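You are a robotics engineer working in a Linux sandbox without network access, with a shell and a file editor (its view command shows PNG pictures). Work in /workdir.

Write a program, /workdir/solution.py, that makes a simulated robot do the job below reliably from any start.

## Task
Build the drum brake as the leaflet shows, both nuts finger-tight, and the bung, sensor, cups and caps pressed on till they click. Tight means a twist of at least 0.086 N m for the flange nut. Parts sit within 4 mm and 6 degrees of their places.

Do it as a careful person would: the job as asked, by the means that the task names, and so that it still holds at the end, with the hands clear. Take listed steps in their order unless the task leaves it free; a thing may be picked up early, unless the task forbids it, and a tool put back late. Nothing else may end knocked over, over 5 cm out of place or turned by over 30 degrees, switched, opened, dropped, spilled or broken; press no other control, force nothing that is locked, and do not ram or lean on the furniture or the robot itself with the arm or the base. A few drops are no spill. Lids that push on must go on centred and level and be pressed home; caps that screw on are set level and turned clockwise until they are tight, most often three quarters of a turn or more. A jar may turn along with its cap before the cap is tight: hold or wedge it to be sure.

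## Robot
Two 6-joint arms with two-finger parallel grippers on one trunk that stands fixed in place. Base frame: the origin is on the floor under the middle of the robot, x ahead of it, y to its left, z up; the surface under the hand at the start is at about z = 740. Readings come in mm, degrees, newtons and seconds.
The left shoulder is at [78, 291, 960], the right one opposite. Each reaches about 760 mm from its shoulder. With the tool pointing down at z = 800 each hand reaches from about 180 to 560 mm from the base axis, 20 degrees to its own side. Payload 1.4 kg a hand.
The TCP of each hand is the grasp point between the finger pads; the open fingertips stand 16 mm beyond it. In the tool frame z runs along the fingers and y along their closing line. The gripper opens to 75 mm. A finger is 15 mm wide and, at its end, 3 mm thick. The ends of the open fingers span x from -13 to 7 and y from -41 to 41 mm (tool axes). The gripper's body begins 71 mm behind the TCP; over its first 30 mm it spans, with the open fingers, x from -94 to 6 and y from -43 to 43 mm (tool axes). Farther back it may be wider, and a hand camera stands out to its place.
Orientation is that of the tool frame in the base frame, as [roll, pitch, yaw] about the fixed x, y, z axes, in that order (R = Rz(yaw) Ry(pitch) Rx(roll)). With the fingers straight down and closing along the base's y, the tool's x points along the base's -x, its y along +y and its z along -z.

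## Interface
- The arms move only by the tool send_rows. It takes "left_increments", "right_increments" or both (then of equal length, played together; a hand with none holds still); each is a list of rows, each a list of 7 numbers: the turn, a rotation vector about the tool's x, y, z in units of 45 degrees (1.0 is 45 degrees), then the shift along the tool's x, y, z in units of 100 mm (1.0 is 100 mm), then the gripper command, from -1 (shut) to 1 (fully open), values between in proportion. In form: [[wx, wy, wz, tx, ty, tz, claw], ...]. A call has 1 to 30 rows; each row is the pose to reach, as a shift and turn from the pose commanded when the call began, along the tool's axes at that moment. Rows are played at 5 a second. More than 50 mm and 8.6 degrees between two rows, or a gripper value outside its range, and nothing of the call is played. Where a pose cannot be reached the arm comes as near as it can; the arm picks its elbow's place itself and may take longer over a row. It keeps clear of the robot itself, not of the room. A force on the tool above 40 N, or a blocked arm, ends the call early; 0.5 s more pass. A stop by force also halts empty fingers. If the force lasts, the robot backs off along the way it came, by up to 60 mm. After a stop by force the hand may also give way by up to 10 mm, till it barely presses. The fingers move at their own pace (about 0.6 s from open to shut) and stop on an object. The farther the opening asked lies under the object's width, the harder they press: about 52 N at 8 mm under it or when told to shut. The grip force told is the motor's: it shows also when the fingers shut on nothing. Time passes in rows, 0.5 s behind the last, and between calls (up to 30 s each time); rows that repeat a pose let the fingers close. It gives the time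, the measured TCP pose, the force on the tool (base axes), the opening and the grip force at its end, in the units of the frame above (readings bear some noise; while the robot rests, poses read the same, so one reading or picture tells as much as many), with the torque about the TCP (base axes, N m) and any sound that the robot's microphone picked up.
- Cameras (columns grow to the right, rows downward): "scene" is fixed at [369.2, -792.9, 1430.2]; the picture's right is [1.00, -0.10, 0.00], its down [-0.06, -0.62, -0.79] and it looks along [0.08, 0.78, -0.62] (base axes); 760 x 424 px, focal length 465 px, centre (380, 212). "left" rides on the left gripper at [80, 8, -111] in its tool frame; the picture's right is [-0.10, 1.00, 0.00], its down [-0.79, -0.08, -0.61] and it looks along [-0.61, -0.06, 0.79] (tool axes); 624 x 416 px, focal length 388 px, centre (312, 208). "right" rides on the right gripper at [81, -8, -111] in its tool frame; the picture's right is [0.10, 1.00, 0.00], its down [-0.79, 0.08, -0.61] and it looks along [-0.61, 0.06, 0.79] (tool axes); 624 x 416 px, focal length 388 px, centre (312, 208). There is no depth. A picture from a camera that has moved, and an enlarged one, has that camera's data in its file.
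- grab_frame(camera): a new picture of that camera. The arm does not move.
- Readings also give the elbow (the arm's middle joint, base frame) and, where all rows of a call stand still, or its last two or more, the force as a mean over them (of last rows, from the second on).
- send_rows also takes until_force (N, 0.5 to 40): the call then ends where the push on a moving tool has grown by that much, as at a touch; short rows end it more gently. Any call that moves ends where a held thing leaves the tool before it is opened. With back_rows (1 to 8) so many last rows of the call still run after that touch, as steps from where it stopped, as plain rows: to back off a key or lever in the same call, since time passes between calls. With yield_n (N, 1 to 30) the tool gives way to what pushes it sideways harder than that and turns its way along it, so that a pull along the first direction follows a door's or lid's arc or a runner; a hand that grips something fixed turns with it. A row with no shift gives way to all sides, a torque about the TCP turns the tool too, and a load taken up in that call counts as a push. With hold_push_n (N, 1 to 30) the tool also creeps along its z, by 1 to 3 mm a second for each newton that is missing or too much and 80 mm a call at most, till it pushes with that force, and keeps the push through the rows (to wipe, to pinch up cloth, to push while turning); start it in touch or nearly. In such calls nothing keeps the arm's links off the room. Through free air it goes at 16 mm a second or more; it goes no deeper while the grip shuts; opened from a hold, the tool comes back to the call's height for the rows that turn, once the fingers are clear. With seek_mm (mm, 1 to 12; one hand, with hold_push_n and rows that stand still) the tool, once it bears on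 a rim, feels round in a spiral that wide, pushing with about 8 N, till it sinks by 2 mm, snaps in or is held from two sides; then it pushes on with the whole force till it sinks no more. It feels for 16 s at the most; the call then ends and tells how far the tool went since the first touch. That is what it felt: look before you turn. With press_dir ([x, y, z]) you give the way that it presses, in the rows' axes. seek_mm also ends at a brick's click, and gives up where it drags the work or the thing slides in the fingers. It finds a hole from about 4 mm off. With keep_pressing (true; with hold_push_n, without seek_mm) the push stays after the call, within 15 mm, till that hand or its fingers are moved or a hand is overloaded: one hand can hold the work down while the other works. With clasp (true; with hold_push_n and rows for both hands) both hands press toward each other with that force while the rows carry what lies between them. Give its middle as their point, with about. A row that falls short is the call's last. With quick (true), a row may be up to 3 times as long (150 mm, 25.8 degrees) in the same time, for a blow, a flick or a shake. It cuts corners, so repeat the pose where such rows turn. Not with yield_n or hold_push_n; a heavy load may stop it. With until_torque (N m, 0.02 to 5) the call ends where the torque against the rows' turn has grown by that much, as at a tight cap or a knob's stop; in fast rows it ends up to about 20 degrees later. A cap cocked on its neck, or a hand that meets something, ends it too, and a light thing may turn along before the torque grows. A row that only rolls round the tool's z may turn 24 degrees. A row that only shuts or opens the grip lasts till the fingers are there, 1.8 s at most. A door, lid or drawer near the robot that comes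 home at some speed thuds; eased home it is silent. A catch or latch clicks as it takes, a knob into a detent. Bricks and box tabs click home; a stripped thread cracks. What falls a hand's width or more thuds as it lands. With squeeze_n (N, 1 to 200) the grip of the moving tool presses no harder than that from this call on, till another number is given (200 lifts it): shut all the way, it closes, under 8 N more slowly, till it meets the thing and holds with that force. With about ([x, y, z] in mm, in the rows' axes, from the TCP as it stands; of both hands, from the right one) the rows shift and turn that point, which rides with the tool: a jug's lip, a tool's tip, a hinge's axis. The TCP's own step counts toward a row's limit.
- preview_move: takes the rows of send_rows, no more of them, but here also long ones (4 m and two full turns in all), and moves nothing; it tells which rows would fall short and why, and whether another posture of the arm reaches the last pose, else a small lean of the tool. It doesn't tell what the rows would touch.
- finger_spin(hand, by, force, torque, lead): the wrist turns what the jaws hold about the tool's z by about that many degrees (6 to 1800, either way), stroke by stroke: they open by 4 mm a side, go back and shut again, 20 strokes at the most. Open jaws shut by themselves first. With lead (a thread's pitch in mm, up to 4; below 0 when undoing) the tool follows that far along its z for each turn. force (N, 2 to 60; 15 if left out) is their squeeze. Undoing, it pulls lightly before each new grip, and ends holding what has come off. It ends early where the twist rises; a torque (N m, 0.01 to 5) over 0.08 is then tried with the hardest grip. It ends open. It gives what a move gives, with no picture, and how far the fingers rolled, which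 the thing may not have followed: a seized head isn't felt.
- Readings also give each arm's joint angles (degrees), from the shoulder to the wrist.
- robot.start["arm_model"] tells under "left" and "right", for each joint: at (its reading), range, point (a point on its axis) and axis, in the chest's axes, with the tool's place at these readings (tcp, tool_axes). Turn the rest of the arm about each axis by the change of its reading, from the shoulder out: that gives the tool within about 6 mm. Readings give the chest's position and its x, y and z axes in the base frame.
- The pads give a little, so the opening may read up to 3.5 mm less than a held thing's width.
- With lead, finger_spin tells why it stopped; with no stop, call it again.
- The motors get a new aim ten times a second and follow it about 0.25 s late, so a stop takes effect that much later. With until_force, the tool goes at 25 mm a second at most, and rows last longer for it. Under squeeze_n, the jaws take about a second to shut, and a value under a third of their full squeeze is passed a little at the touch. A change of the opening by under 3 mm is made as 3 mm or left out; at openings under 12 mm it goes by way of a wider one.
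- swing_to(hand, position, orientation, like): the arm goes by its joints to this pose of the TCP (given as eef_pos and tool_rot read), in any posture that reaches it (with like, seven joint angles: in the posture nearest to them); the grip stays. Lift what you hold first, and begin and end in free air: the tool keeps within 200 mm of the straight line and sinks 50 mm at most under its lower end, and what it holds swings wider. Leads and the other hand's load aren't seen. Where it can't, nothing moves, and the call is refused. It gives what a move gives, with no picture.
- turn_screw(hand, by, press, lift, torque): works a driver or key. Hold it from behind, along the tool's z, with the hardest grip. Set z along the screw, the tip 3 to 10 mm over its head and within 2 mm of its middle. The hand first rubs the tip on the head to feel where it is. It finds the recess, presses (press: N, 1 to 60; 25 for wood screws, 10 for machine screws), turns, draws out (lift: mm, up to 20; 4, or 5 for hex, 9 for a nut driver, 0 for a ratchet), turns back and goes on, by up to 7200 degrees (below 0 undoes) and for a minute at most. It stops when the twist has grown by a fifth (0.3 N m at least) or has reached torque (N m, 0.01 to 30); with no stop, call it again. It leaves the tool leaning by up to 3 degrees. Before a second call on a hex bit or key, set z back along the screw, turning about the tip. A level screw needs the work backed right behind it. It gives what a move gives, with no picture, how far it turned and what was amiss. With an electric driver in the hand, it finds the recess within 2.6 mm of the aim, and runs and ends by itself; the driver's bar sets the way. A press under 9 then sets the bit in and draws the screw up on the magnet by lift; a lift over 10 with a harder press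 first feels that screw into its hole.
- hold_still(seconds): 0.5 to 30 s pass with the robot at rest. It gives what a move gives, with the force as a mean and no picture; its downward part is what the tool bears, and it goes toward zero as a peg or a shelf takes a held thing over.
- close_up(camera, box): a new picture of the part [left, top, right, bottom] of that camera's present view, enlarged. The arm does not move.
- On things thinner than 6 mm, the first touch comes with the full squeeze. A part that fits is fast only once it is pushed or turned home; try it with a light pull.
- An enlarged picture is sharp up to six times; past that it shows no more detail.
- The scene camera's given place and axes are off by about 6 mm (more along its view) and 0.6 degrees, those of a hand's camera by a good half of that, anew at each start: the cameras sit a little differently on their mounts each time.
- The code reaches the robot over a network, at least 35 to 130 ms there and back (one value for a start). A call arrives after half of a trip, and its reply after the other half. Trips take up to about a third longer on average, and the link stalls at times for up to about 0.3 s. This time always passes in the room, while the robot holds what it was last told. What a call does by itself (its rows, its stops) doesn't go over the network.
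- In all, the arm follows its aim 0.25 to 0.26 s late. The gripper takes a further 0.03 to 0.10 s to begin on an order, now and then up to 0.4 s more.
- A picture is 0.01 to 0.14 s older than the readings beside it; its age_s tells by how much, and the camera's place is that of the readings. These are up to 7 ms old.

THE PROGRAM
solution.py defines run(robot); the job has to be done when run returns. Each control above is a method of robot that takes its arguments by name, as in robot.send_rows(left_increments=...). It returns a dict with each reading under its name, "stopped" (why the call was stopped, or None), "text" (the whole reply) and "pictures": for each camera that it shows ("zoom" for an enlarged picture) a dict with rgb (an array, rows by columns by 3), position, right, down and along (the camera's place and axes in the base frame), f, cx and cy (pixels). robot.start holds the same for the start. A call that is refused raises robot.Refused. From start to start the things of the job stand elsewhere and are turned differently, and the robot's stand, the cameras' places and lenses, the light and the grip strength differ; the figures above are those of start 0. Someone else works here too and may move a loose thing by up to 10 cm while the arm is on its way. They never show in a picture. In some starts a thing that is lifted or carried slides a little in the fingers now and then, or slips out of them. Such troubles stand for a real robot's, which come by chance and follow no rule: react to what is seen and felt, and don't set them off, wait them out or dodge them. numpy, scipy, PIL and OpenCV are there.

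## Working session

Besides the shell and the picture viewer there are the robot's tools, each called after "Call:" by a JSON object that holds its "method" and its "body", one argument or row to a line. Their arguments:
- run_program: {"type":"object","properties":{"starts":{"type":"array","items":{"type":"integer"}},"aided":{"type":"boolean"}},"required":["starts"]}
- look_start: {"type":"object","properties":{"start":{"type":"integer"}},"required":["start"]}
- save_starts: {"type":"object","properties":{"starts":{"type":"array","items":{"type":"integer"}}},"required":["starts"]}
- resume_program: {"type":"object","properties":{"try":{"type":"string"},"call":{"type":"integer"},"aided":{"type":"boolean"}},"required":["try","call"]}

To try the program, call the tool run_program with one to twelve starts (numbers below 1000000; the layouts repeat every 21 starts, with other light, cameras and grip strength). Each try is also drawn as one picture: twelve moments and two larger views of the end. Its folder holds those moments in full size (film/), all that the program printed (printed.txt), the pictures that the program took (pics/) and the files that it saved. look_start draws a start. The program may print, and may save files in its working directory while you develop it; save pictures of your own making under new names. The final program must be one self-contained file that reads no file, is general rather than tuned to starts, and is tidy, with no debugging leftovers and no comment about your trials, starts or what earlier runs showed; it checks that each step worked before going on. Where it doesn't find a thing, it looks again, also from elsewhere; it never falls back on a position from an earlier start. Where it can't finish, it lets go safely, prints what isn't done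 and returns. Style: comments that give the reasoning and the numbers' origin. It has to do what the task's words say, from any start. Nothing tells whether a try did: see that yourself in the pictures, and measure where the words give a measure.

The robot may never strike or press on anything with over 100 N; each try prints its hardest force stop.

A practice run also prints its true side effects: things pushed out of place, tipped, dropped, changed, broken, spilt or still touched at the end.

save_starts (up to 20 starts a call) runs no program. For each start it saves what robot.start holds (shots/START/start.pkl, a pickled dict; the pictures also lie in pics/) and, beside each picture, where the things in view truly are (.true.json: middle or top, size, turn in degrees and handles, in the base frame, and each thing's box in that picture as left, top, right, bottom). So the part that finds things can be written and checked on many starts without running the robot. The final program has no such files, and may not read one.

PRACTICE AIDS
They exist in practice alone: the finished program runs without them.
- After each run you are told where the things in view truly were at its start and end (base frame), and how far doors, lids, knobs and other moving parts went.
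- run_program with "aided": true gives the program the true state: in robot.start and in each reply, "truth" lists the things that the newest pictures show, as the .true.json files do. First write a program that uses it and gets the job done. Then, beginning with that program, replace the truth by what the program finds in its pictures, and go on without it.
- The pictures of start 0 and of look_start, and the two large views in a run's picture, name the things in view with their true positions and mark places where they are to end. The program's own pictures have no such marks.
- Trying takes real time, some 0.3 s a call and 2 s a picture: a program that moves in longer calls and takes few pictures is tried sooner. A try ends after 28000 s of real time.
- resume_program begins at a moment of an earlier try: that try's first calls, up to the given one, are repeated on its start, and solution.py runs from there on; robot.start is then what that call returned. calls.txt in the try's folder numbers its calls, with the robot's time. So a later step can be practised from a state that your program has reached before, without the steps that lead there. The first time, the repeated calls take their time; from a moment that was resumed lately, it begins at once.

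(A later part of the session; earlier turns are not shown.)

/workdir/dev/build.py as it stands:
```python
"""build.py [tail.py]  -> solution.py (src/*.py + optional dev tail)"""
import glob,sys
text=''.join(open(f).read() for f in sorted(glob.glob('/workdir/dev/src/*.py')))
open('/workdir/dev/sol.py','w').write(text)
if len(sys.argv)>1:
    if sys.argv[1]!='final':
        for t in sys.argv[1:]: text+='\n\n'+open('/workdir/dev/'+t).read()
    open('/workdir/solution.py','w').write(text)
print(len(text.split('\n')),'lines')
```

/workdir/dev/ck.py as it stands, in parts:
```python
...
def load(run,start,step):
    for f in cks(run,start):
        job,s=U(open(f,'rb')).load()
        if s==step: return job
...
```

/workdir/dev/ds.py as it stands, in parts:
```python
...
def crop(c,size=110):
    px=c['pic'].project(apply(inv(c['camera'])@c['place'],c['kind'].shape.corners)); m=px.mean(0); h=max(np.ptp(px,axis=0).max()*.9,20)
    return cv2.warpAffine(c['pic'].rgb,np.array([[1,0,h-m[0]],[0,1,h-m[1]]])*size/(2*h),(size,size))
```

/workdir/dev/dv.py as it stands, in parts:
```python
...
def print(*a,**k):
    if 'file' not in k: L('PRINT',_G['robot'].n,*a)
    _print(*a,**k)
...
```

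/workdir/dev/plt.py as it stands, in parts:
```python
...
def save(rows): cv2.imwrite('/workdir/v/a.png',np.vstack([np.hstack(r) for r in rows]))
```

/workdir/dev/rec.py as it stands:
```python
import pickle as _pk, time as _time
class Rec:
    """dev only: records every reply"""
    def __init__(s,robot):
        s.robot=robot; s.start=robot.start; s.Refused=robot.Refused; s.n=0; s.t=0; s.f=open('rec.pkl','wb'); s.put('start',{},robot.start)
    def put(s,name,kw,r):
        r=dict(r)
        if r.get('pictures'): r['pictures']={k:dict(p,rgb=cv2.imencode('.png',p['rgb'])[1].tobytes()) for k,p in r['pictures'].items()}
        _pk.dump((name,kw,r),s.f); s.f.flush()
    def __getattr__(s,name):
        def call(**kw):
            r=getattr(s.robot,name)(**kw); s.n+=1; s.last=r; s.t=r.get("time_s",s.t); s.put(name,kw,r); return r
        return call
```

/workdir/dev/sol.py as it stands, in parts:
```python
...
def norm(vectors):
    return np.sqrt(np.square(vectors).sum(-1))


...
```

View /tmp/e1.png

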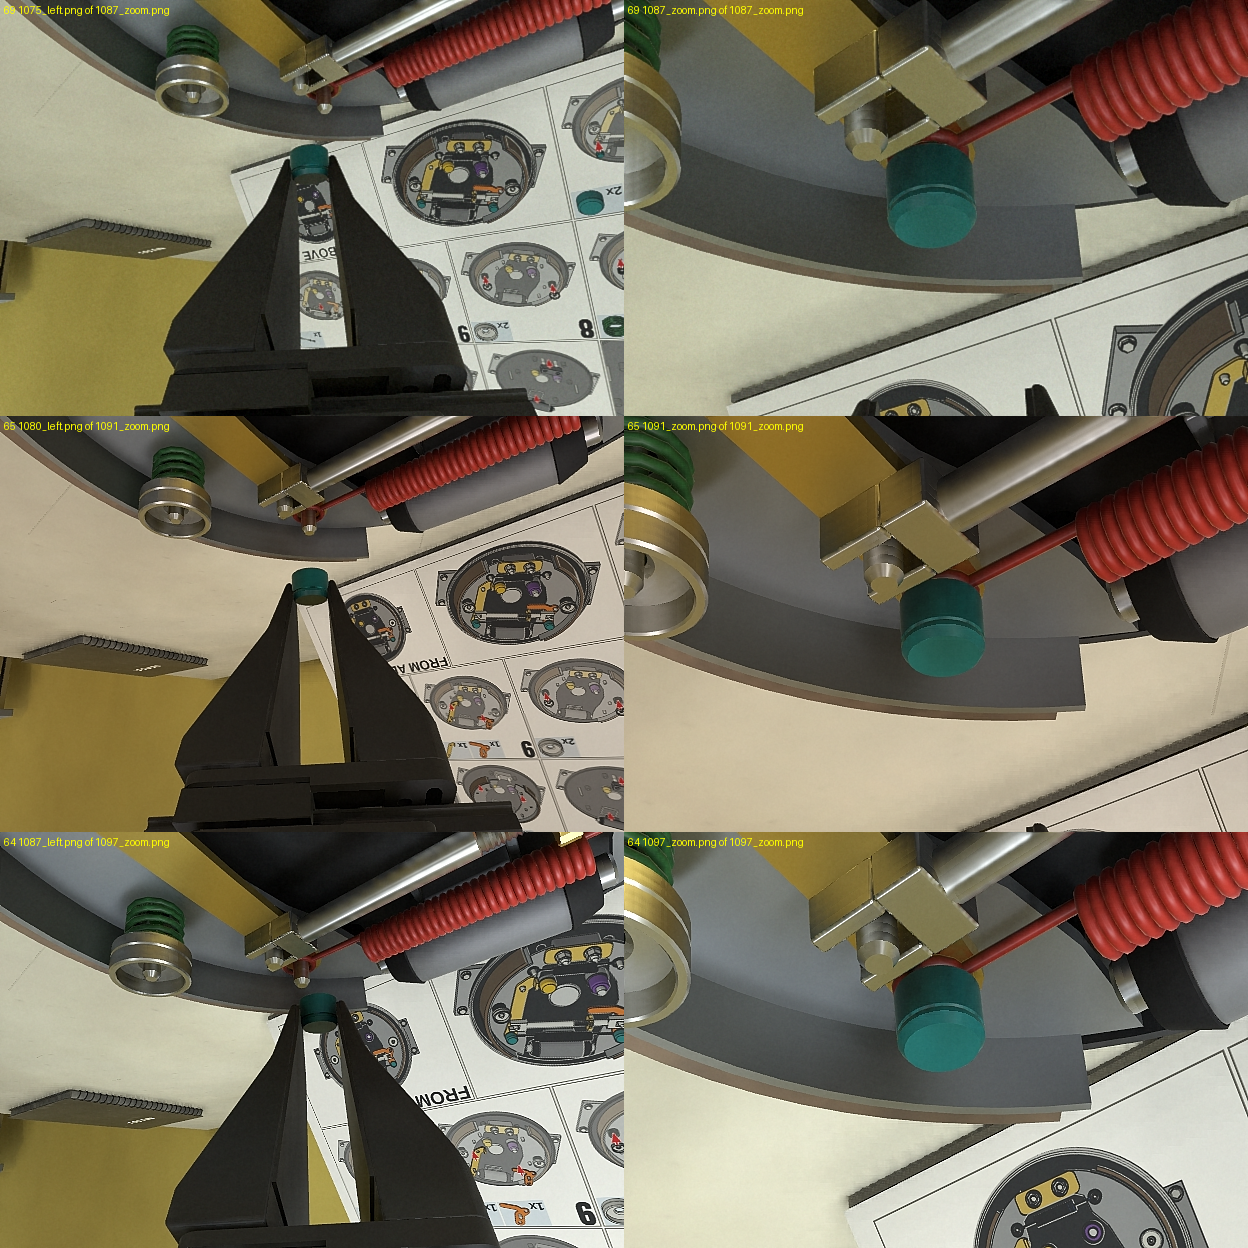

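```bash
cd /workdir/runs; cat > /workdir/dev/endviews.py <<'E'
import sys,json,glob,numpy as np
from PIL import Image,ImageDraw
run=sys.argv[1]; starts=sys.argv[3:]
spots={'nuts':([465,40,792],42),'sensor/bung':([510,44,783],45),'pawl/cap':([575,92,795],28),'cup':([535,119,800],22)}
T=312
out=Image.new('RGB',(T*len(spots),T*len(starts)))
for i,s in enumerate(starts):
    fs=sorted(glob.glob(f'/workdir/runs/{run}_start{s}/pics/*.png'),key=lambda f:int(f.split('/')[-1].split('_')[0]))
    for j,(name,(p,r)) in enumerate(spots.items()):
        for f in fs[::-1]:
            if 'scene' in f: continue
            c=json.load(open(f[:-4]+'.json')); d=np.array(p)-np.array(c['position']); z=d@np.array(c['along'])
            if z<40 or np.linalg.norm(d)>330: continue
            u=c['cx']+c['f']*(d@np.array(c['right']))/z; v=c['cy']+c['f']*(d@np.array(c['down']))/z
            R=c['f']*r/z
            im=Image.open(f); w,h=im.size
            m=0.45*R
            if m<u<w-m and m<v<h-m:
                t=im.convert('RGB').crop((int(u-R),int(v-R),int(u+R),int(v+R))).resize((T,T),Image.LANCZOS)
                ImageDraw.Draw(t).text((4,4),f'{s} {name} {f.split("/")[-1]} of {fs[-1].split("/")[-1][:4]}',fill=(255,255,0))
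                out.paste(t,(T*j,T*i)); break
out.save(sys.argv[2])
E
python3 /workdir/dev/endviews.py 050 /tmp/e1.png 69 65 64 63; python3 /workdir/dev/endviews.py 050 /tmp/e2.png 68 66 20;  python3 /workdir/dev/endviews.py 050 /tmp/e3.png 60 61 67
```

```text
(no output)
```

View /tmp/e1.png

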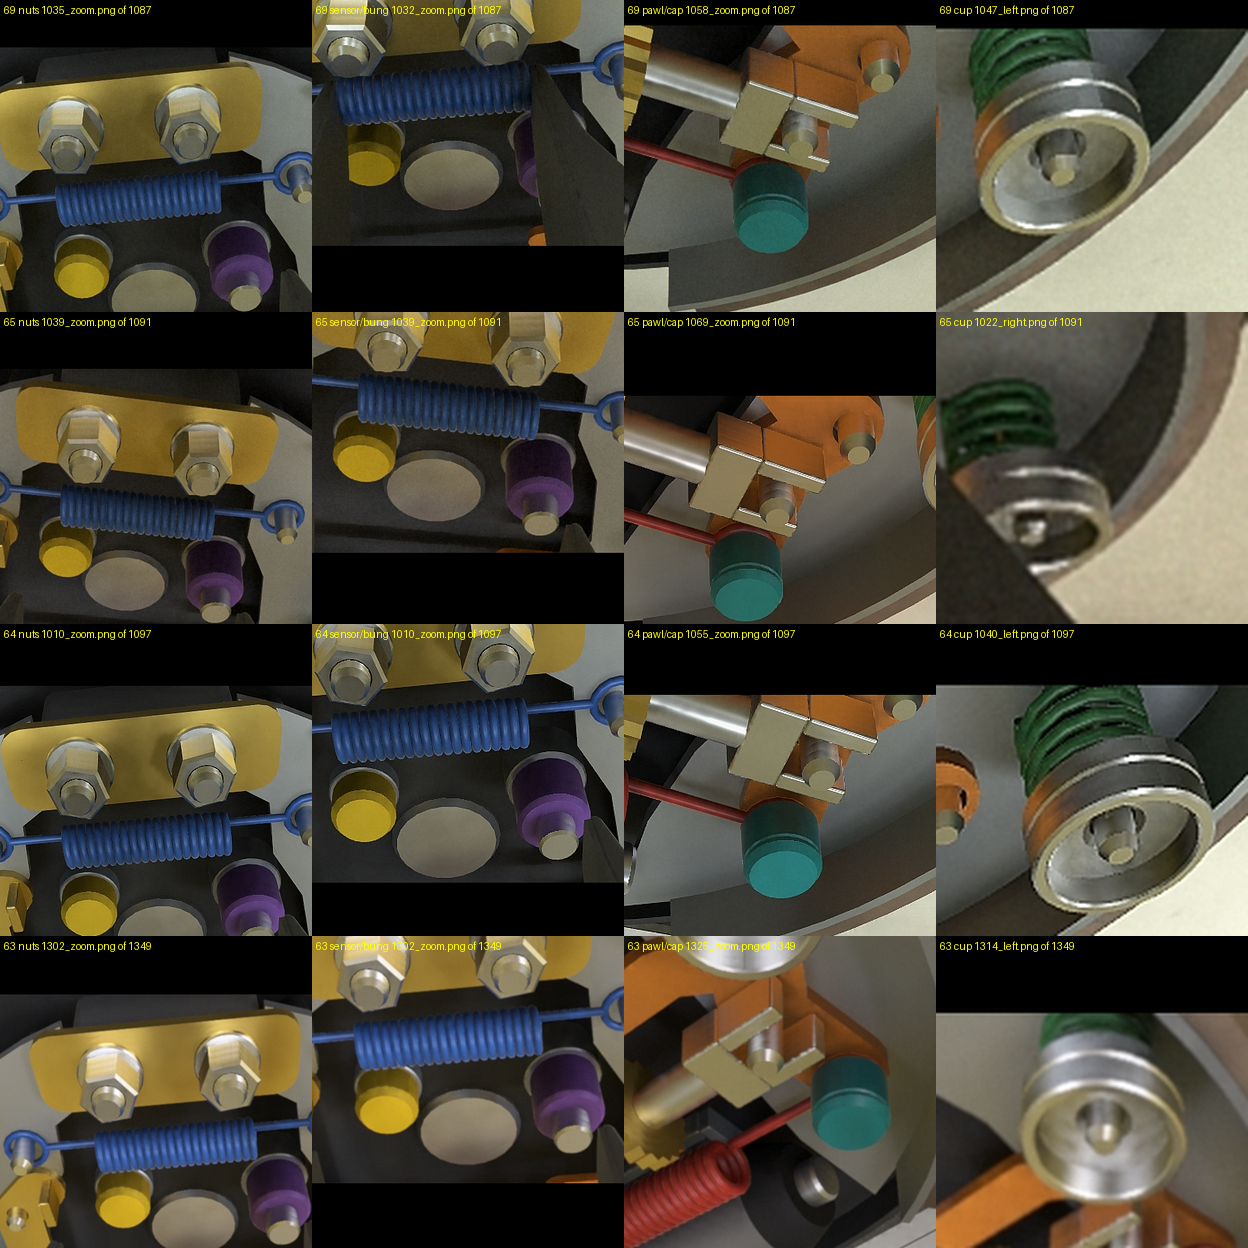

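View /tmp/e2.png

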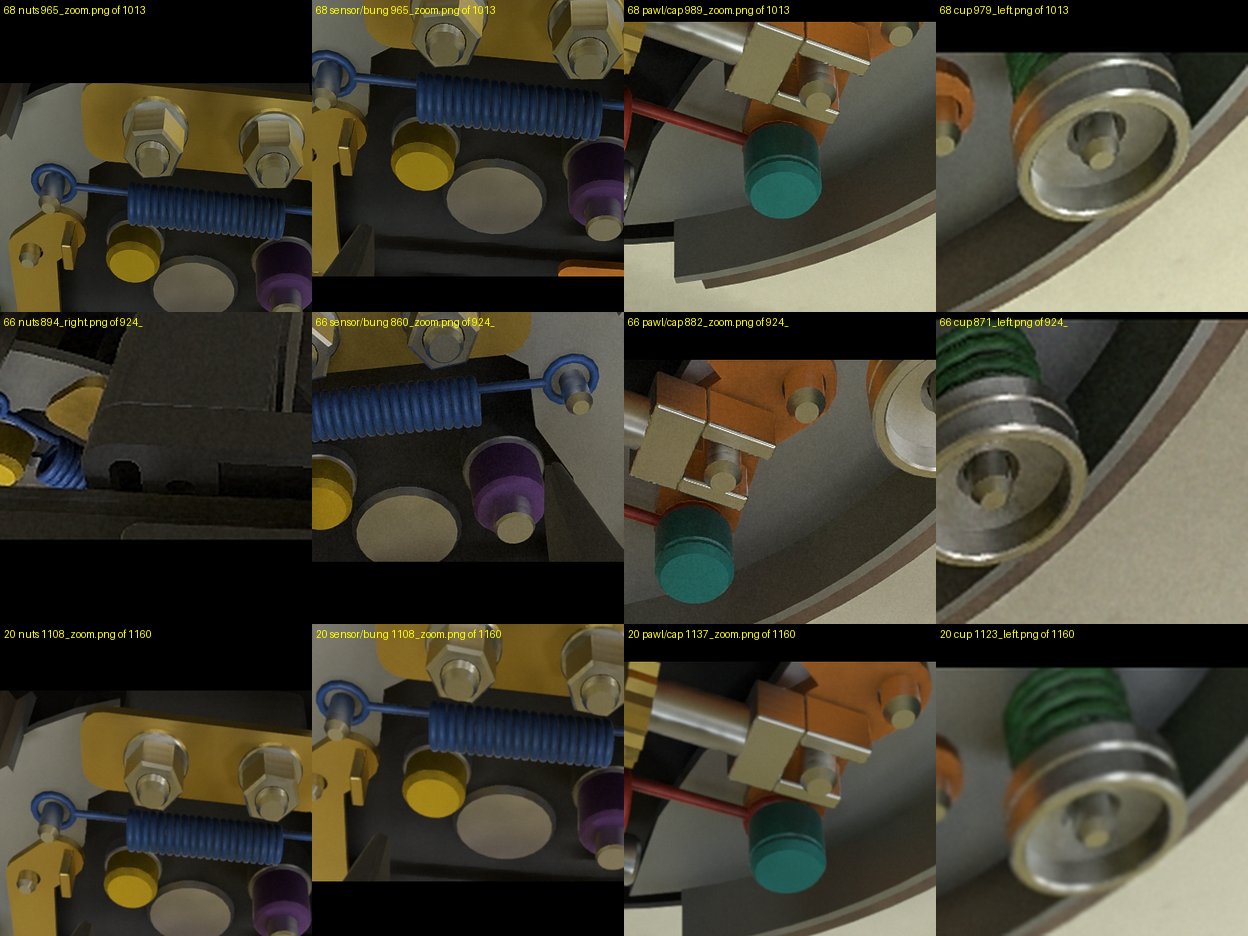

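View /tmp/e3.png

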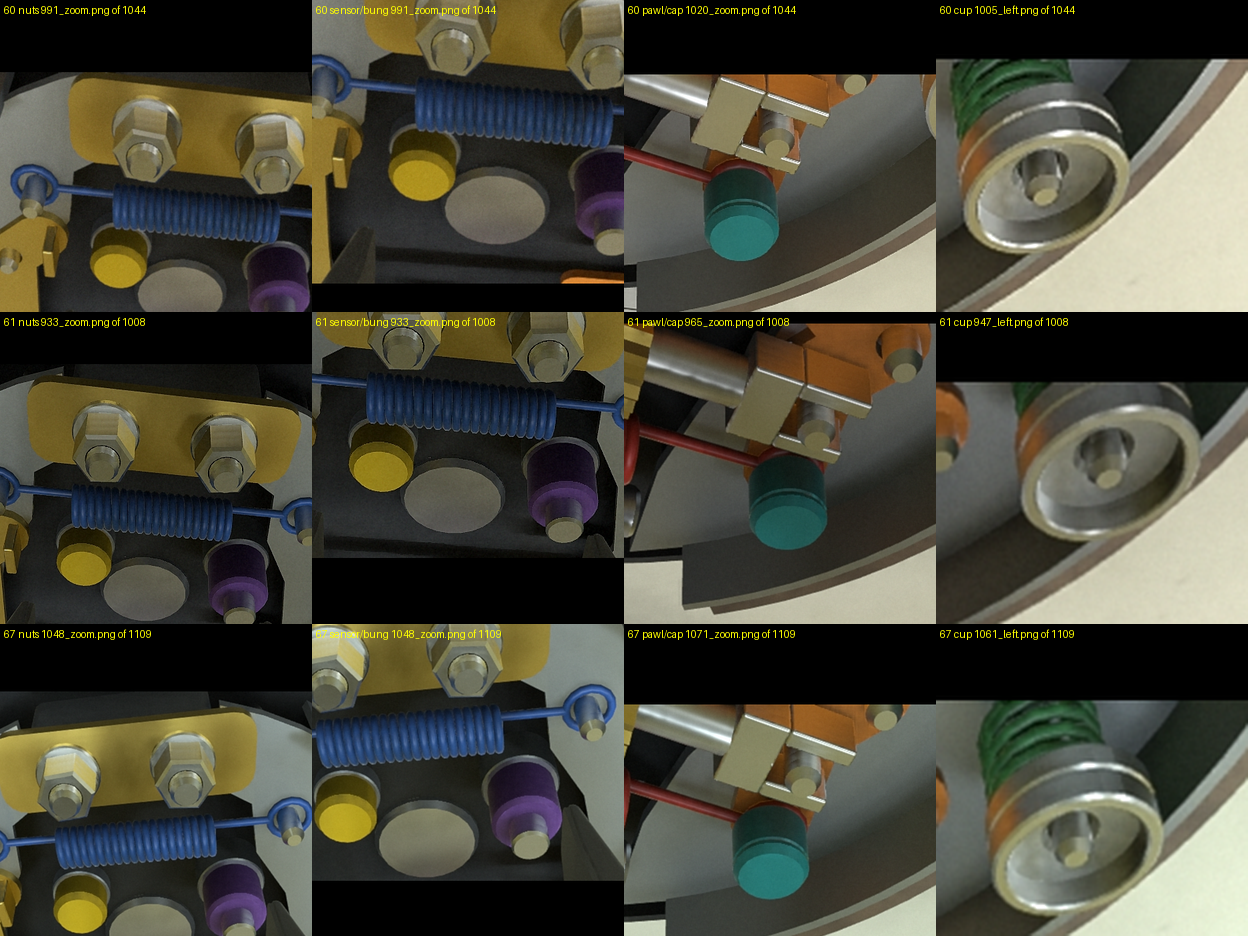

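```bash
cd /workdir/runs; grep -v "send_rows$\|close_up$\|grab_frame$" 050_start67/calls.txt | head; grep -v "send_rows$\|close_up$\|grab_frame$" 050_start63/calls.txt | head -5; python3 - <<'E'
import json,glob,numpy as np
for s,lo,hi in ((67,150,290),):
    fs=sorted(glob.glob(f'/workdir/runs/050_start{s}/pics/*.png'),key=lambda f:int(f.split('/')[-1].split('_')[0]))
    for f in fs:
        n=int(f.split('/')[-1].split('_')[0])
        if lo<=n<=hi:
            c=json.load(open(f[:-4]+'.json')); p=np.array(c['position']); a=np.array(c['along'])+np.array(c['right'])*(312-c['cx'])/c['f']+np.array(c['down'])*(208-c['cy'])/c['f']
            t=(755-p[2])/a[2]
            print(f.split('/')[-1],p.round(),(p+t*a).round()[:2],round(c['f']))
E
```

```text
152_zoom.png [409.  82. 908.] [539.  -9.] 971
155_zoom.png [399. 239. 918.] [419. 329.] 971
157_zoom.png [401. 238. 883.] [418. 324.] 971
162_zoom.png [403. 240. 902.] [423. 352.] 928
166_left.png [467. 120. 950.] [450. -51.] 388
168_zoom.png [467. 116. 942.] [454.  -3.] 735
170_zoom.png [467. 115. 929.] [453.   2.] 779
173_zoom.png [468. 116. 900.] [456.  13.] 926
175_zoom.png [468. 116. 900.] [455.  12.] 919
178_zoom.png [468. 116. 942.] [459.  18.] 971
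182_zoom.png [326. 165. 949.] [389. 195.] 840
184_zoom.png [329. 159. 915.] [387. 193.] 750
193_left.png [ 340.  228. 1025.] [451. 164.] 388
195_left.png [266. 250. 968.] [490. 148.] 388
196_zoom.png [266. 250. 968.] [392. 197.] 971
199_zoom.png [288. 304. 956.] [389. 200.] 971
201_zoom.png [250. 193. 964.] [396. 195.] 971
203_zoom.png [435. 216. 957.] [390. 192.] 844
205_zoom.png [432. 225. 923.] [387. 193.] 756
210_zoom.png [434. 222. 933.] [376. 181.] 680
213_left.png [544. -13. 940.] [623.  69.] 388
215_zoom.png [548. -14. 932.] [625.  43.] 677
217_zoom.png [548. -13. 925.] [623.  42.] 673
220_zoom.png [547. -16. 925.] [621.  38.] 678
221_zoom.png [547. -16. 925.] [621.  38.] 678
225_zoom.png [546. -17. 969.] [622.  37.] 814
228_zoom.png [521. 260. 884.] [649. 101.] 715
230_zoom.png [528. 258. 848.] [626. 146.] 653
239_zoom.png [527. 261. 868.] [657. 127.] 595
241_left.png [265. 269. 850.] [525. 244.] 388
246_zoom.png [273. 266. 874.] [439. 184.] 731
248_zoom.png [275. 249. 918.] [412. 208.] 627
250_zoom.png [282. 249. 883.] [402. 219.] 537
256_zoom.png [281. 250. 904.] [429. 225.] 487
258_left.png [409. 131. 935.] [632. 135.] 388
260_left.png [410. 129. 923.] [627. 134.] 388
262_left.png [410. 126. 917.] [621. 130.] 388
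265_left.png [410. 128. 894.] [591. 130.] 388
266_left.png [410. 128. 894.] [591. 130.] 388
269_zoom.png [411. 126. 935.] [571.  66.] 608
273_zoom.png [ 462. -175.  901.] [ 593. -102.] 700
275_zoom.png [ 469. -178.  867.] [ 582. -116.] 595
280_zoom.png [ 469. -177.  886.] [ 606. -112.] 538
282_right.png [398. -58. 919.] [654. -72.] 388
284_zoom.png [401. -54. 908.] [579. -19.] 535
286_zoom.png [401. -53. 901.] [577. -18.] 535
290_zoom.png [403. -51. 910.] [585. -15.] 535
```

```bash
cd /workdir/dev; cat src/55_find.py
```

```text
# ---------------------------------------------------------------- searching

SURE = 0.68   # no false sighting scores this high
LIKELY = 0.6  # a sighting that scores less gets a picture of its own
# Points on the table to look at, as x and the distance from the middle line. The pictures overlap by a part's size.
NEAR_VIEWS = ((380, 40), (320, 250), (335, 400), (430, 250), (515, 250), (600, 250))
FAR_VIEWS = ((470, 430), (600, 430), (690, 250), (330, 100), (340, 500), (690, 430), (650, 0))
COUNTS = {kind: len(kind.seats) or 1 for kind in STEPS + [TRAY]}


def missing(found):
    """The kinds of which there are more than these things or sightings."""
    return [kind for kind, count in COUNTS.items() if sum(one.kind is kind for one in found) < count]


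def choose(sightings, things=()):
    """The best sightings that get in the way neither of each other nor of known things, as far as their kinds are missing."""
    def worth(one):
        """A true thing shows at the same place from elsewhere, too."""
        again = [other.score for other in sightings
                 if other.kind is one.kind and other.view != one.view and norm(other.middle - one.middle) < 12]
        return one.score + 0.15 * max(again, default=0)

    def rivals(one, other):
        """Parts are laid out apart, but one that has fallen may lie on another."""
        alike, apart = one.kind.paint == other.kind.paint, norm(other.middle - one.middle)
        if TRAY in (one.kind, other.kind) or not alike and (one.rough or one.kind.in_tray != other.kind.in_tray):
            return False
        return apart < (50 if alike and min(one.kind.size, other.kind.size) > 60 else 12 if other.view == one.view else 20)

    def in_turn(ranked):
        chosen = [Sighting(thing.kind, thing.pose, 1, -1) for thing in things if thing.kind in COUNTS]
        for one in ranked:
            if one.kind in missing(chosen) and not any(rivals(one, other) for other in chosen):
                chosen.append(one)
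        return [one for one in chosen if one.view >= 0]

    ranked = sorted((one for one in sightings if one.score > 0.35), key=worth, reverse=True)
    best = in_turn(ranked)
    # Each shoe is nearly the other one turned round, so they are also tried the other way round.
    swapped = [in_turn([other for other in ranked if other.kind is not one.kind or not rivals(one, other)])
               for one in best if one.kind in (LEADING, TRAILING)]
    return max([best] + swapped, key=lambda chosen: sum(map(worth, chosen)))


class Finder:
    """Takes the hand cameras round to find things."""

    def __init__(self, scene):
        self.scene = scene
        self.mirages = []   # the kinds and places of things that weren't there on a closer look
        self.clues = {}     # by kind, where one went missing and whether it may have fallen

    def views(self, points):
        middle = self.scene.plate.pose[1, 3] / 2
        return [(arm, np.array([x, middle + np.copysign(y, AXES[arm.side][1]), TABLE]))
                for arm in self.scene.arms[::-1] for x, y in points]

    def nearest(self, point):
        """The arm for a look at a point; rather the one that is at work."""
        return min(self.scene.arms, key=lambda arm: norm((point - AXES[arm.side])[:2]) - 60 * (arm is self.scene.arm))

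    def face(self, arm, *view):
        """Brings an arm's camera to a viewpoint, if it can."""
        goal = self.scene.viewpoint(arm, *view)
        if goal is None:
            return False
        self.scene.use(arm)
        return arm.travel(goal)

    def find_plate(self):
        """Finds the plate, which stands ahead of the robot. Seen from three sides, it also tells each arm's errors."""
        scene, ahead = self.scene, [(520, 20), (460, 200), (460, -160), (620, 20), (420, 20)]
        for x, y in ahead:
            arm = scene.arms[y < 0]
            if not scene.plate and self.face(arm, np.array([x, y, FLOOR]), 330, 0, 0, 0, 0.17):
                picture = arm.picture()
                scene.find_plate(arm, picture)
        if not scene.plate:
            raise Mishap("the backing plate is nowhere to be seen")
        scene.measure(scene.arm, picture, scene.plate)
        views = [(arm, distance, tilt, side * sideways, side * roll) for arm, side in zip(scene.arms, (1, -1))
                 for distance, tilt, sideways, roll in ((330, 0, 0, 0), (270, -10, 0, 50), (270, 15, 15, -40))]
        for arm, *view in views[1:]:
            if self.face(arm, scene.plate.pose[:3, 3], *view, 0.17):
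                scene.look(arm, [scene.plate])

    def sight(self, arm, point, kinds, fallen=False):
        """Sightings of these kinds round a point. What is small and faint is looked for in enlarged pictures."""
        scene = self.scene
        arm.set_width(75)   # or the fingers would hide the middle of the picture
        if not kinds or not self.face(arm, point, 290):
            return []
        picture = arm.picture()
        scene.measure(arm, picture, scene.plate)
        found = scene.search(arm, picture, [kind for kind in kinds if kind not in (NUT, CUP)], fallen)
        faint = [kind for kind in kinds if kind in (NUT, GREEN, CUP)]
        for box in ([0, 0, 330, 220], [294, 0, 624, 220]) if faint else ():
            found += scene.search(arm, arm.picture(box), faint, fallen)
        for one in found:
            one.score -= 0.2 * sum(kind is one.kind and norm(middle - one.middle) < 15 for kind, middle in self.mirages)
        return found

    def unrolled(self, one):
        """How far a fallen cylinder has rolled shows only on its foot, in a close look. A wrong roll may fit just as well
        with the foot hidden, so it also counts how many edges it explains."""
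        scene, arm, shape = self.scene, self.nearest(one.middle), CYLINDER.shape
        self.face(arm, one.middle, 250, 10, 20 * (scene.views % 3 - 1))   # from another side each time
        scene.look(arm, [scene.plate])
        picture, others = arm.picture_of(apply(one.place, shape.corners)), scene.around(arm, one.middle, CYLINDER.size)
        ray, ground = one.middle - arm.camera[:3, 3], FLOOR if scene.on_plate(one.middle) else TABLE

        def grounded(place):
            return shift(*ray * (ground - apply(place, shape.corners)[:, 2].min()) / ray[2]) @ place

        def rolled(place):
            """It doesn't stay at a small roll, but falls back on its foot."""
            upright = place @ about(BARREL, turn(y=np.degrees(np.arctan2(place[2, 0], place[2, 2]))))
            return [upright @ about(BARREL, turn(y=roll)) for roll in (0, *range(68, 293, 20))]

        def best(places, *sigmas):
            cov = carry(shift(*BARREL)) @ spread(*sigmas) @ carry(shift(*BARREL)).T
            fits = filter(None, (fit_shape(picture, shape, inv(arm.camera) @ place, cov, others) for place in places))
            fit = max(fits, key=lambda fit: fit.quality ** 2 * len(fit.edges) * fit.edges.gap, default=None)
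            return arm.camera @ fit.pose if fit else one.place

        place = best(map(grounded, rolled(one.place)), 4, 4, 4, 4, 4, 4)
        place = grounded(best(rolled(place), 0.7, 0.7, 0.7, 1, 4, 1))
        for flat in [levelled(place, CYLINDER.rest(TABLE, y=side * CYLINDER.rolls[0])) for side in (0, 1, -1)]:
            if norm(apply(place - flat, shape.corners)).max() < 3:
                return replace(one, place=flat, rough=False)
        return replace(one, place=place, rough=True)

    def take(self, one):
        return self.scene.add(one.kind, one.place, *((4, 4, 4, 8, 8, 8) if one.rough else (4, 4, 0.3, 0.2, 0.2, 3)))

    def survey(self):
        """Looks the table over till all is surely found, and takes the likeliest sightings for true."""
        sightings, seen_again = [], []

        def unsure():
            return missing([one for one in choose(sightings) if one.score > SURE])

        for view in self.views(NEAR_VIEWS):
            sightings += self.sight(*view, unsure())
        for one in sorted(choose(sightings), key=lambda one: -one.middle[1]):
            if one.score < LIKELY and all(norm(one.middle - point) > 60 for point in seen_again):
                seen_again.append(one.middle)
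                sightings += self.sight(self.nearest(one.middle), one.middle, unsure())
        for one in choose(sightings):
            self.take(one)

    def inspect(self, thing, maybe=()):
        """Measures a thing from two sides. Tells how well it fits."""
        arm = self.nearest(thing.middle)
        return np.mean([self.scene.look(arm, [self.scene.plate, thing], thing.corners, maybe)
                        for sideways in (-15, 15) if self.face(arm, thing.middle, 250, 10, sideways)] or 0)

    def confirm(self, thing, maybe):
        """Gives a thing up unless it stands a close look."""
        if self.inspect(thing, maybe) > SEEN:
            return True
        self.mirages.append((thing.kind, thing.middle))
        self.scene.things.remove(thing)
        return False

    def lose(self, thing, fallen):
        """Gives up where a thing was believed to be. If it lay in the tray, it may have gone with the tray."""
        self.clues[thing.kind] = thing.middle, fallen
        with_tray = thing.kind.in_tray and not fallen
        self.scene.things = [one for one in self.scene.things if one is not thing and not
                             (with_tray and not one.seat and (one.kind.in_tray or one.kind is TRAY))]

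    def look_for(self, kind):
        """Searches round the point where a part went missing, then all over the table. Tells whether it found one."""
        scene = self.scene
        point, fell = self.clues.pop(kind, (np.array([400, 0, TABLE]), False))
        arm, point = self.nearest(point), np.r_[point[:2], TABLE]
        near = [(arm, point + step * unit((point - AXES[arm.side]) * (1, 1, 0))) for step in (-20, -85, 45)]
        far = sorted(self.views(NEAR_VIEWS + FAR_VIEWS), key=lambda view: (view[0] is not arm, norm(view[1] - point)))
        for views, fallen in product((near, far), sorted({fell, True})):
            for view in views:
                found = choose(self.sight(*view, [kind] if fallen else missing(scene.things), fallen), scene.things)
                found = [self.unrolled(one) for one in found] if fallen and kind is CYLINDER else found
                if kind in [one.kind for one in found if self.confirm(self.take(one), SLID if one.rough else NUDGED)]:
                    return True
        return False
```

```bash
cd /workdir/runs; python3 - <<'E'
import json,glob,numpy as np
from PIL import Image,ImageDraw
def sheet(s,names,out,cols=3):
    W,H=416,277
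    o=Image.new('RGB',(W*cols,H*((len(names)+cols-1)//cols)))
    for i,n in enumerate(names):
        f=glob.glob(f'/workdir/runs/050_start{s}/pics/{n}_*.png')[0]
        im=Image.open(f).convert('RGB').resize((W,H)); ImageDraw.Draw(im).text((4,4),f'{s} {n}',fill=(255,255,0)); o.paste(im,(W*(i%cols),H*(i//cols)))
    o.save(out)
sheet(67,[182,184,193,196,205,210],'/tmp/a.png')
fs=sorted(glob.glob(f'/workdir/runs/050_start63/pics/*.png'),key=lambda f:int(f.split('/')[-1].split('_')[0]))
for f in fs:
    n=int(f.split('/')[-1].split('_')[0])
    if 760<=n<=1130:
        c=json.load(open(f[:-4]+'.json')); p=np.array(c['position']); a=np.array(c['along'])+np.array(c['right'])*(312-c['cx'])/c['f']+np.array(c['down'])*(208-c['cy'])/c['f']
        t=(745-p[2])/a[2]
        print(f.split('/')[-1][:-4],*(p+t*a).round()[:2].astype(int),round(c['f']),end=' | ')
E
sed -n 168,186p 050_start67/calls.txt | tr '\n' ';'
```

```text
762_zoom 621 -239 971 | 764_right 569 129 388 | 766_zoom 539 35 971 | 768_zoom 542 29 971 | 771_zoom 540 25 971 | 772_zoom 540 24 971 | 775_zoom 535 4 971 | 778_zoom 408 218 971 | 780_left 467 191 388 | 781_zoom 354 118 734 | 782_zoom 430 319 734 | 784_left 399 209 388 | 785_zoom 290 134 734 | 786_zoom 365 334 734 | 788_left 536 175 388 | 789_zoom 415 106 734 | 790_zoom 493 307 734 | 792_left 469 192 388 | 793_zoom 356 119 734 | 794_zoom 432 321 734 | 797_zoom 428 49 971 | 799_zoom 433 71 971 | 801_left 405 209 388 | 802_zoom 295 134 734 | 803_zoom 370 335 734 | 805_zoom 283 205 971 | 807_zoom 287 216 971 | 809_left 541 174 388 | 810_zoom 419 106 734 | 811_zoom 498 307 734 | 813_zoom 484 125 971 | 815_zoom 489 142 971 | 819_zoom 410 -251 971 | 821_zoom 409 -254 971 | 825_zoom 431 -248 971 | 827_right 382 22 388 | 832_zoom 357 0 971 | 836_zoom 363 7 971 | 838_zoom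 363 3 971 | 843_zoom 357 -17 971 | 846_left 540 183 388 | 848_zoom 539 153 971 | 850_zoom 538 151 971 | 853_zoom 538 150 971 | 859_zoom 537 149 971 | 863_zoom 535 143 971 | 866_zoom 494 85 971 | 868_left 538 98 388 | 869_zoom 407 51 734 | 870_zoom 516 235 734 | 872_left 472 128 388 | 873_zoom 348 76 734 | 874_zoom 454 261 734 | 876_left 605 74 388 | 877_zoom 465 33 734 | 878_zoom 574 216 734 | 880_left 537 101 388 | 881_zoom 408 52 734 | 882_zoom 516 237 734 | 884_zoom 487 118 971 | 886_zoom 493 155 971 | 889_zoom 464 130 971 | 891_left 523 107 388 | 892_zoom 395 60 734 | 893_zoom 502 242 734 | 895_left 461 132 388 | 896_zoom 337 80 734 | 897_zoom 442 263 734 | 899_left 589 80 388 | 900_zoom 456 34 734 | 901_zoom 562 218 734 | 903_left 523 107 388 | 904_zoom 395 58 734 | 905_zoom 500 242 734 | 907_zoom 447 -40 971 | 909_zoom 456 -34 971 | 911_left 461 133 388 | 912_zoom 338 81 734 | 913_zoom 442 265 734 | 915_zoom 434 89 971 | 917_zoom 449 119 971 | 919_zoom 435 107 971 | 922_left 481 74 388 | 923_zoom 353 35 734 | 924_zoom 475 208 734 | 926_left 417 109 388 | 927_zoom 293 66 734 | 928_zoom 414 239 734 | 930_left 543 45 388 | 931_zoom 408 13 734 | 932_zoom 531 184 734 | 934_left 484 76 388 | 935_zoom 354 36 734 | 936_zoom 477 210 734 | 938_zoom 426 31 971 | 940_zoom 437 47 971 | 942_left 469 -5 388 | 943_zoom 333 -19 734 | 944_zoom 482 131 734 | 947_zoom 426 6 971 | 949_zoom 437 24 971 | 951_zoom 430 31 971 | 953_left 461 -28 388 | 954_zoom 325 -38 734 | 955_zoom 479 107 734 | 957_left 408 15 388 | 958_zoom 275 2 734 | 959_zoom 429 147 734 | 961_left 520 -76 388 | 962_zoom 374 -74 734 | 963_zoom 532 69 734 | 965_left 463 -30 388 | 966_zoom 325 -39 734 | 967_zoom 482 105 734 | 969_zoom 585 149 971 | 971_zoom 584 154 971 | 973_left 407 17 388 | 974_zoom 275 4 734 | 975_zoom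 428 148 734 | 977_zoom 284 91 971 | 979_zoom 291 98 971 | 981_left 524 -74 388 | 982_zoom 378 -71 734 | 983_zoom 535 71 734 | 986_zoom 650 24 971 | 988_zoom 657 49 971 | 990_left 448 2 388 | 991_zoom 314 -12 734 | 992_zoom 462 137 734 | 994_left 399 68 388 | 995_zoom 270 40 734 | 996_zoom 410 198 734 | 998_left 801 -64 388 | 999_zoom 596 -54 734 | 1000_zoom 729 115 734 | 1002_left 518 253 388 | 1003_zoom 414 167 734 | 1004_zoom 461 375 734 | 1006_left 402 250 388 | 1007_zoom 302 166 734 | 1008_zoom 355 371 734 | 1010_left 615 252 388 | 1011_zoom 500 168 734 | 1012_zoom 546 377 734 | 1014_left 718 252 388 | 1015_zoom 584 171 734 | 1016_zoom 633 381 734 | 1018_left 835 250 388 | 1019_zoom 669 175 734 | 1020_zoom 723 384 734 | 1022_left 416 441 388 | 1023_zoom 369 318 734 | 1024_zoom 312 522 734 | 1026_left 561 472 388 | 1027_zoom 497 349 734 | 1028_zoom 453 559 734 | 1030_left 714 469 388 | 1031_zoom 613 349 734 | 1032_zoom 592 564 734 | 1034_left 415 563 388 | 1035_zoom 397 429 734 | 1036_zoom 290 613 734 | 1038_left 869 474 388 | 1039_zoom 697 351 734 | 1040_zoom 696 570 734 | 1043_right 445 49 388 | 1044_zoom 459 -89 734 | 1045_zoom 307 63 734 | 1047_right 392 -19 388 | 1048_zoom 403 -153 734 | 1049_zoom 258 4 734 | 1052_zoom 273 102 971 | 1055_zoom 279 106 971 | 1059_right 798 124 388 | 1060_zoom 713 -61 734 | 1061_zoom 593 117 734 | 1063_right 517 -201 388 | 1064_zoom 464 -324 734 | 1065_zoom 411 -118 734 | 1067_zoom 418 -358 971 | 1069_zoom 421 -355 971 | 1071_zoom 418 -359 971 | 1073_zoom 420 -361 971 | 1078_zoom 426 -351 971 | 1081_right 541 -80 388 | 1083_zoom 542 -55 971 | 1085_zoom 543 -56 971 | 1091_zoom 542 -53 971 | 1094_zoom 538 -48 971 | 1097_zoom 671 378 971 | 1099_zoom 668 388 971 | 1101_zoom 669 386 971 | 1105_zoom 748 406 971 | 1107_left 362 -68 388 |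 1113_zoom 346 10 971 | 1115_zoom 332 13 971 | 1117_zoom 335 13 971 | 1122_zoom 372 -23 971 | 1124_left 691 15 388 | 1126_zoom 603 50 971 | 1128_zoom 603 53 971 | 168 357.5 s close_up;169 365.0 s send_rows;170 365.0 s close_up;171 366.6 s send_rows;172 366.6 s close_up;173 368.7 s send_rows;174 370.2 s send_rows;175 373.0 s send_rows;176 373.1 s close_up;177 379.9 s send_rows;178 383.2 s send_rows;179 383.3 s grab_frame;180 385.1 s send_rows;181 385.2 s close_up;182 388.1 s send_rows;183 388.2 s close_up;184 389.3 s send_rows;185 391.3 s send_rows;186 391.4 s close_up;
```

View /tmp/a.png

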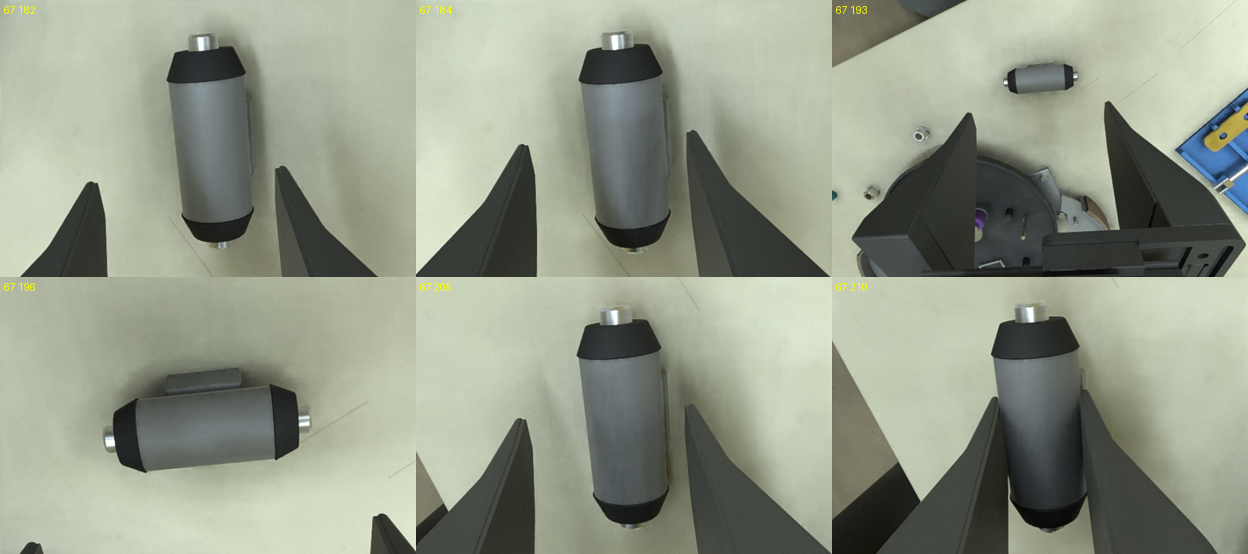

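```bash
cd /workdir/runs; python3 - <<'E'
import json,glob,numpy as np
from PIL import Image,ImageDraw
def sheet(s,names,out,cols=4):
    W,H=312,208
    o=Image.new('RGB',(W*cols,H*((len(names)+cols-1)//cols)))
    for i,n in enumerate(names):
        f=glob.glob(f'/workdir/runs/050_start{s}/pics/{n}_*.png')[0]
        im=Image.open(f).convert('RGB').resize((W,H)); ImageDraw.Draw(im).text((4,4),f'{s} {n}',fill=(255,0,0)); o.paste(im,(W*(i%cols),H*(i//cols)))
    o.save(out)
sheet(63,[778,797,805,813,815,866,884,889,907,915,919,938,947,951,1052,1067],'/tmp/a.png')
E
```

```text
(no output)
```

View /tmp/a.png

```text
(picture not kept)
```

```bash
cd /workdir/dev; cat mk.sh opt.py dv.py | cut -c1-220; cat lg.py | head -30
```

```text
#!/bin/bash
# mk.sh LAST [RESUME_FILE]
cd /workdir/dev; echo "LAST=$1; RESUME='$2'" > opt.py; python3 build.py rec.py opt.py dv.py $3; python3 -m pyflakes ../solution.py 2>/dev/null | head
LAST=20; RESUME=''
# ---- dev tail: logging, overlays, checkpoints
import os as _os, io as _io, sys as _sys
np.set_printoptions(suppress=True,precision=1,linewidth=220,floatmode='fixed')
_log=open('log.txt','w')
def L(*a): print(*a,file=_log,flush=True)
_KINDS={k.name:k for k in STEPS+[TRAY,PLATE,DISH]}
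class _P(_pk.Pickler):
    def persistent_id(s,o):
        if isinstance(o,Kind): return 'K'+o.name
        if isinstance(o,Rec): return 'R'
        if isinstance(o,type) and globals().get(o.__name__) is o and o.__module__==__name__: return 'C'+o.__name__
class _U(_pk.Unpickler):
    def persistent_load(s,i): return _G['robot'] if i=='R' else globals()[i[1:]] if i[0]=='C' else _KINDS[i[1:]]
_G={}
def ckpt(job,step):
    for a in job.scene.arms: a.lens.layers={}
    with open('ck_%03d.pkl'%_G['robot'].n,'wb') as f: _P(f).dump((job,step))
    L('#### ckpt call',_G['robot'].n,'step',step,'t',_G['robot'].t,'cpu %.0f'%_time.process_time(),'rss',_rss())
def _rss():
    import resource; return resource.getrusage(0).ru_maxrss//1000
def _wrap(cls,name,after=None,before=None):
    f=getattr(cls,name)
    def g(s,*a,**k):
        b=before(s,*a,**k) if before else None
        r=f(s,*a,**k)
        if after: after(s,r,b,*a,**k)
        return r
    setattr(cls,name,g)
def _meas(s,q,b,arm,pic,thing,*a,**k):
    d=to_twist(inv(b[0])@inv(arm.camera)@thing.place); d[:3]=thing.place[:3,:3]@d[:3]
    L('    see',thing.kind.name[:10],'q%.2f'%q,*(('moved',d) if np.abs(d).max()>.7 else ()))
    if not hasattr(pic,'img'): pic.img=(255*(pic.rgb/255.)**.7).astype(np.uint8); pic.num=_G['robot'].n
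    if q:
        for x,y in np.round(Edges(pic,thing.kind.shape,inv(arm.camera)@thing.place,b[1],350).pixels).astype(int): pic.img[y,x]=(0,255,255) if thing.kind is PLATE else (255,0,255)
    cv2.imwrite('o_%04d.jpg'%pic.num,pic.img[...,::-1],[1,92])
_wrap(Scene,'measure',_meas,lambda s,arm,pic,thing,*a,**k:(inv(arm.camera)@thing.place,s.around(arm,thing.middle,thing.kind.size,thing)))
def _sent(s,r,b,aim,**k):
    t=_G['robot'].last['text']
    extra=[l for l in t.split('\n') if not l.startswith(('left_','right_','left joints','right joints','chest','time_s','truth','stop')) and l.strip()]
    k={x:y for x,y in k.items() if x!='press_dir' and 'incre' not in x}
    _G['last']='f%s w%.1f'%(s.force,s.width)+(' STOP '+str(r)[:110] if r else '')+(' '+str(k) if k else '')+(' TEXT '+' | '.join(extra)[:400] if extra else '')
    if not _G.get('in'): L(_G['robot'].n,' send',s.side[0],s.tool[:3,3],'r%.0f tw%.2f'%(s.joints[5],s.twist),_G['last'])
_wrap(Arm,'act',_sent)
def _in(s,*a,**k): _G['in']=1; return s.tool
def _went(name):
    def after(s,r,b,goal,*a,**k):
        _G['in']=0; L(_G['robot'].n,'',name,s.side[0],'by',goal[:3,3]-b[:3,3],'miss',s.tool[:3,3]-goal[:3,3],'%.1f'%norm(to_twist(inv(goal)@s.tool)[3:]),_G['last'])
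    return after
for _n in ('glide','travel','wriggle'): _wrap(Arm,_n,_went(_n),_in)
def _looked(s,r,b,arm,things,*a,**k):
    j=_G.get('job'); t=things[-1]
    if j and _G.get('seat') and t.kind is _G['seat'][0] and s.plate in things:
        p=inv(j.seat_of(*_G['seat']))@t.place
        p=min((p@x for x in t.kind.turns(1)),key=lambda p:abs(heading(p))); L('      OFF',to_twist(p))
_wrap(Scene,'look',_looked)
_pm=plan_step
def plan_step(scene,thing,last):
    p=_pm(scene,thing,last); first=thing.pose
    L('plan',thing.kind.name,first[:3,3],'%.0f %.0f'%(heading(first),lean(first)),'NONE' if not p else '%s cost %.1f lean %.0f w%.0f in %.0f out %.0f'%(p.arm.side,p.cost,180-lean(p.grasp.tool),p.grasp.grip.width,norm(p.w
    return p
_print=print
def print(*a,**k):
    if 'file' not in k: L('PRINT',_G['robot'].n,*a)
    _print(*a,**k)
def _took(s,t,b,one): L('FOUND',t.kind.name,t.middle,'%.0f %.0f'%(heading(t.pose),lean(t.pose)),'score %.2f'%one.score,'rough'*int(one.rough))
_wrap(Finder,'take',_took)
_wrap(Finder,'confirm',lambda s,r,b,t,m:L('CONFIRM',t.kind.name,r,t.middle,'%.0f %.0f'%(heading(t.pose),lean(t.pose))))
_wrap(Finder,'look_for',lambda s,r,b,k:L('LOOKED for',k.name,r,'calls',_G['robot'].n-b[0],'cpu %.0f'%(_time.process_time()-b[1])),lambda s,k:(_G['robot'].n,_time.process_time()))
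_wrap(Job,'push_home',lambda s,r,b,t:L('PUSH_HOME',r))
_ALL=[(k,s) for k in STEPS for s in k.seats]
class _Done(BaseException): pass
def _fitting(job,kind,seat):
    i=_ALL.index((kind,seat)); ckpt(job,i); _G['job']=job; _G['seat']=kind,seat; _G['step']=i
    if i>=LAST: raise _Done
    L('=====',i,kind.name)
def _fitted(job,ok,b,kind,seat):
    L('=====',ok,[to_twist(inv(job.scene.plate.pose@shift(*x.seat))@x.pose) for x in job.scene.things if x.seat==seat and x.kind is kind])
_wrap(Job,'fit',_fitted,_fitting)
_run=run
def run(robot):
    global Job
    robot=_G['robot']=Rec(robot)
    if RESUME:
        job,first=_U(open(RESUME,'rb')).load(); robot.n=int(RESUME.split('_')[-1][:-4])
        Finder.find_plate=Finder.survey=lambda s:None
        Job.__new__=lambda *a:job; Job.__init__=lambda *a:None
    try: _run(robot)
    except _Done: pass
    except Exception:
        import traceback; L(traceback.format_exc()); print(traceback.format_exc()[-700:])
    L('#### end call',robot.n,'t',robot.t,'cpu %.0f'%_time.process_time(),'rss',_rss())
Arm.clicked=Arm.popped=False
"""lg.py RUN START [from_step [to_step]] [-v]: condensed log"""
import sys,glob,re
v='-v' in sys.argv; a=[x for x in sys.argv[1:] if x!='-v']
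d=glob.glob('/workdir/runs/%03d_start%s'%(int(a[0]),a[1]))[0]
lo=int(a[2]) if len(a)>2 else -1; hi=int(a[3]) if len(a)>3 else (lo if len(a)>2 else 99); step=-1
for l in open(d+'/log.txt'):
    m=re.match(r'===== (\d+) ',l)
    if m: step=int(m[1])
    if not lo<=step<=hi: continue
    l=re.sub(r' +',' ',l.rstrip()).replace('[ ','[')
    l=re.sub(r'STOP stopped in (row \d+) \(\w+ hand\): (the force on the tool|the) ',r'STOP \1 ',l); l=re.sub(r'; the commanded pose.*?(?= \{|$)','',l)
    if v or re.search(r'=====|plan|PRINT|FOUND|CONFIRM|LOOKED|PUSH|DROP|TEXT|STOP|Error|OFF|wriggle',l): print(l[:260 if 'TEXT' in l else 170])
```

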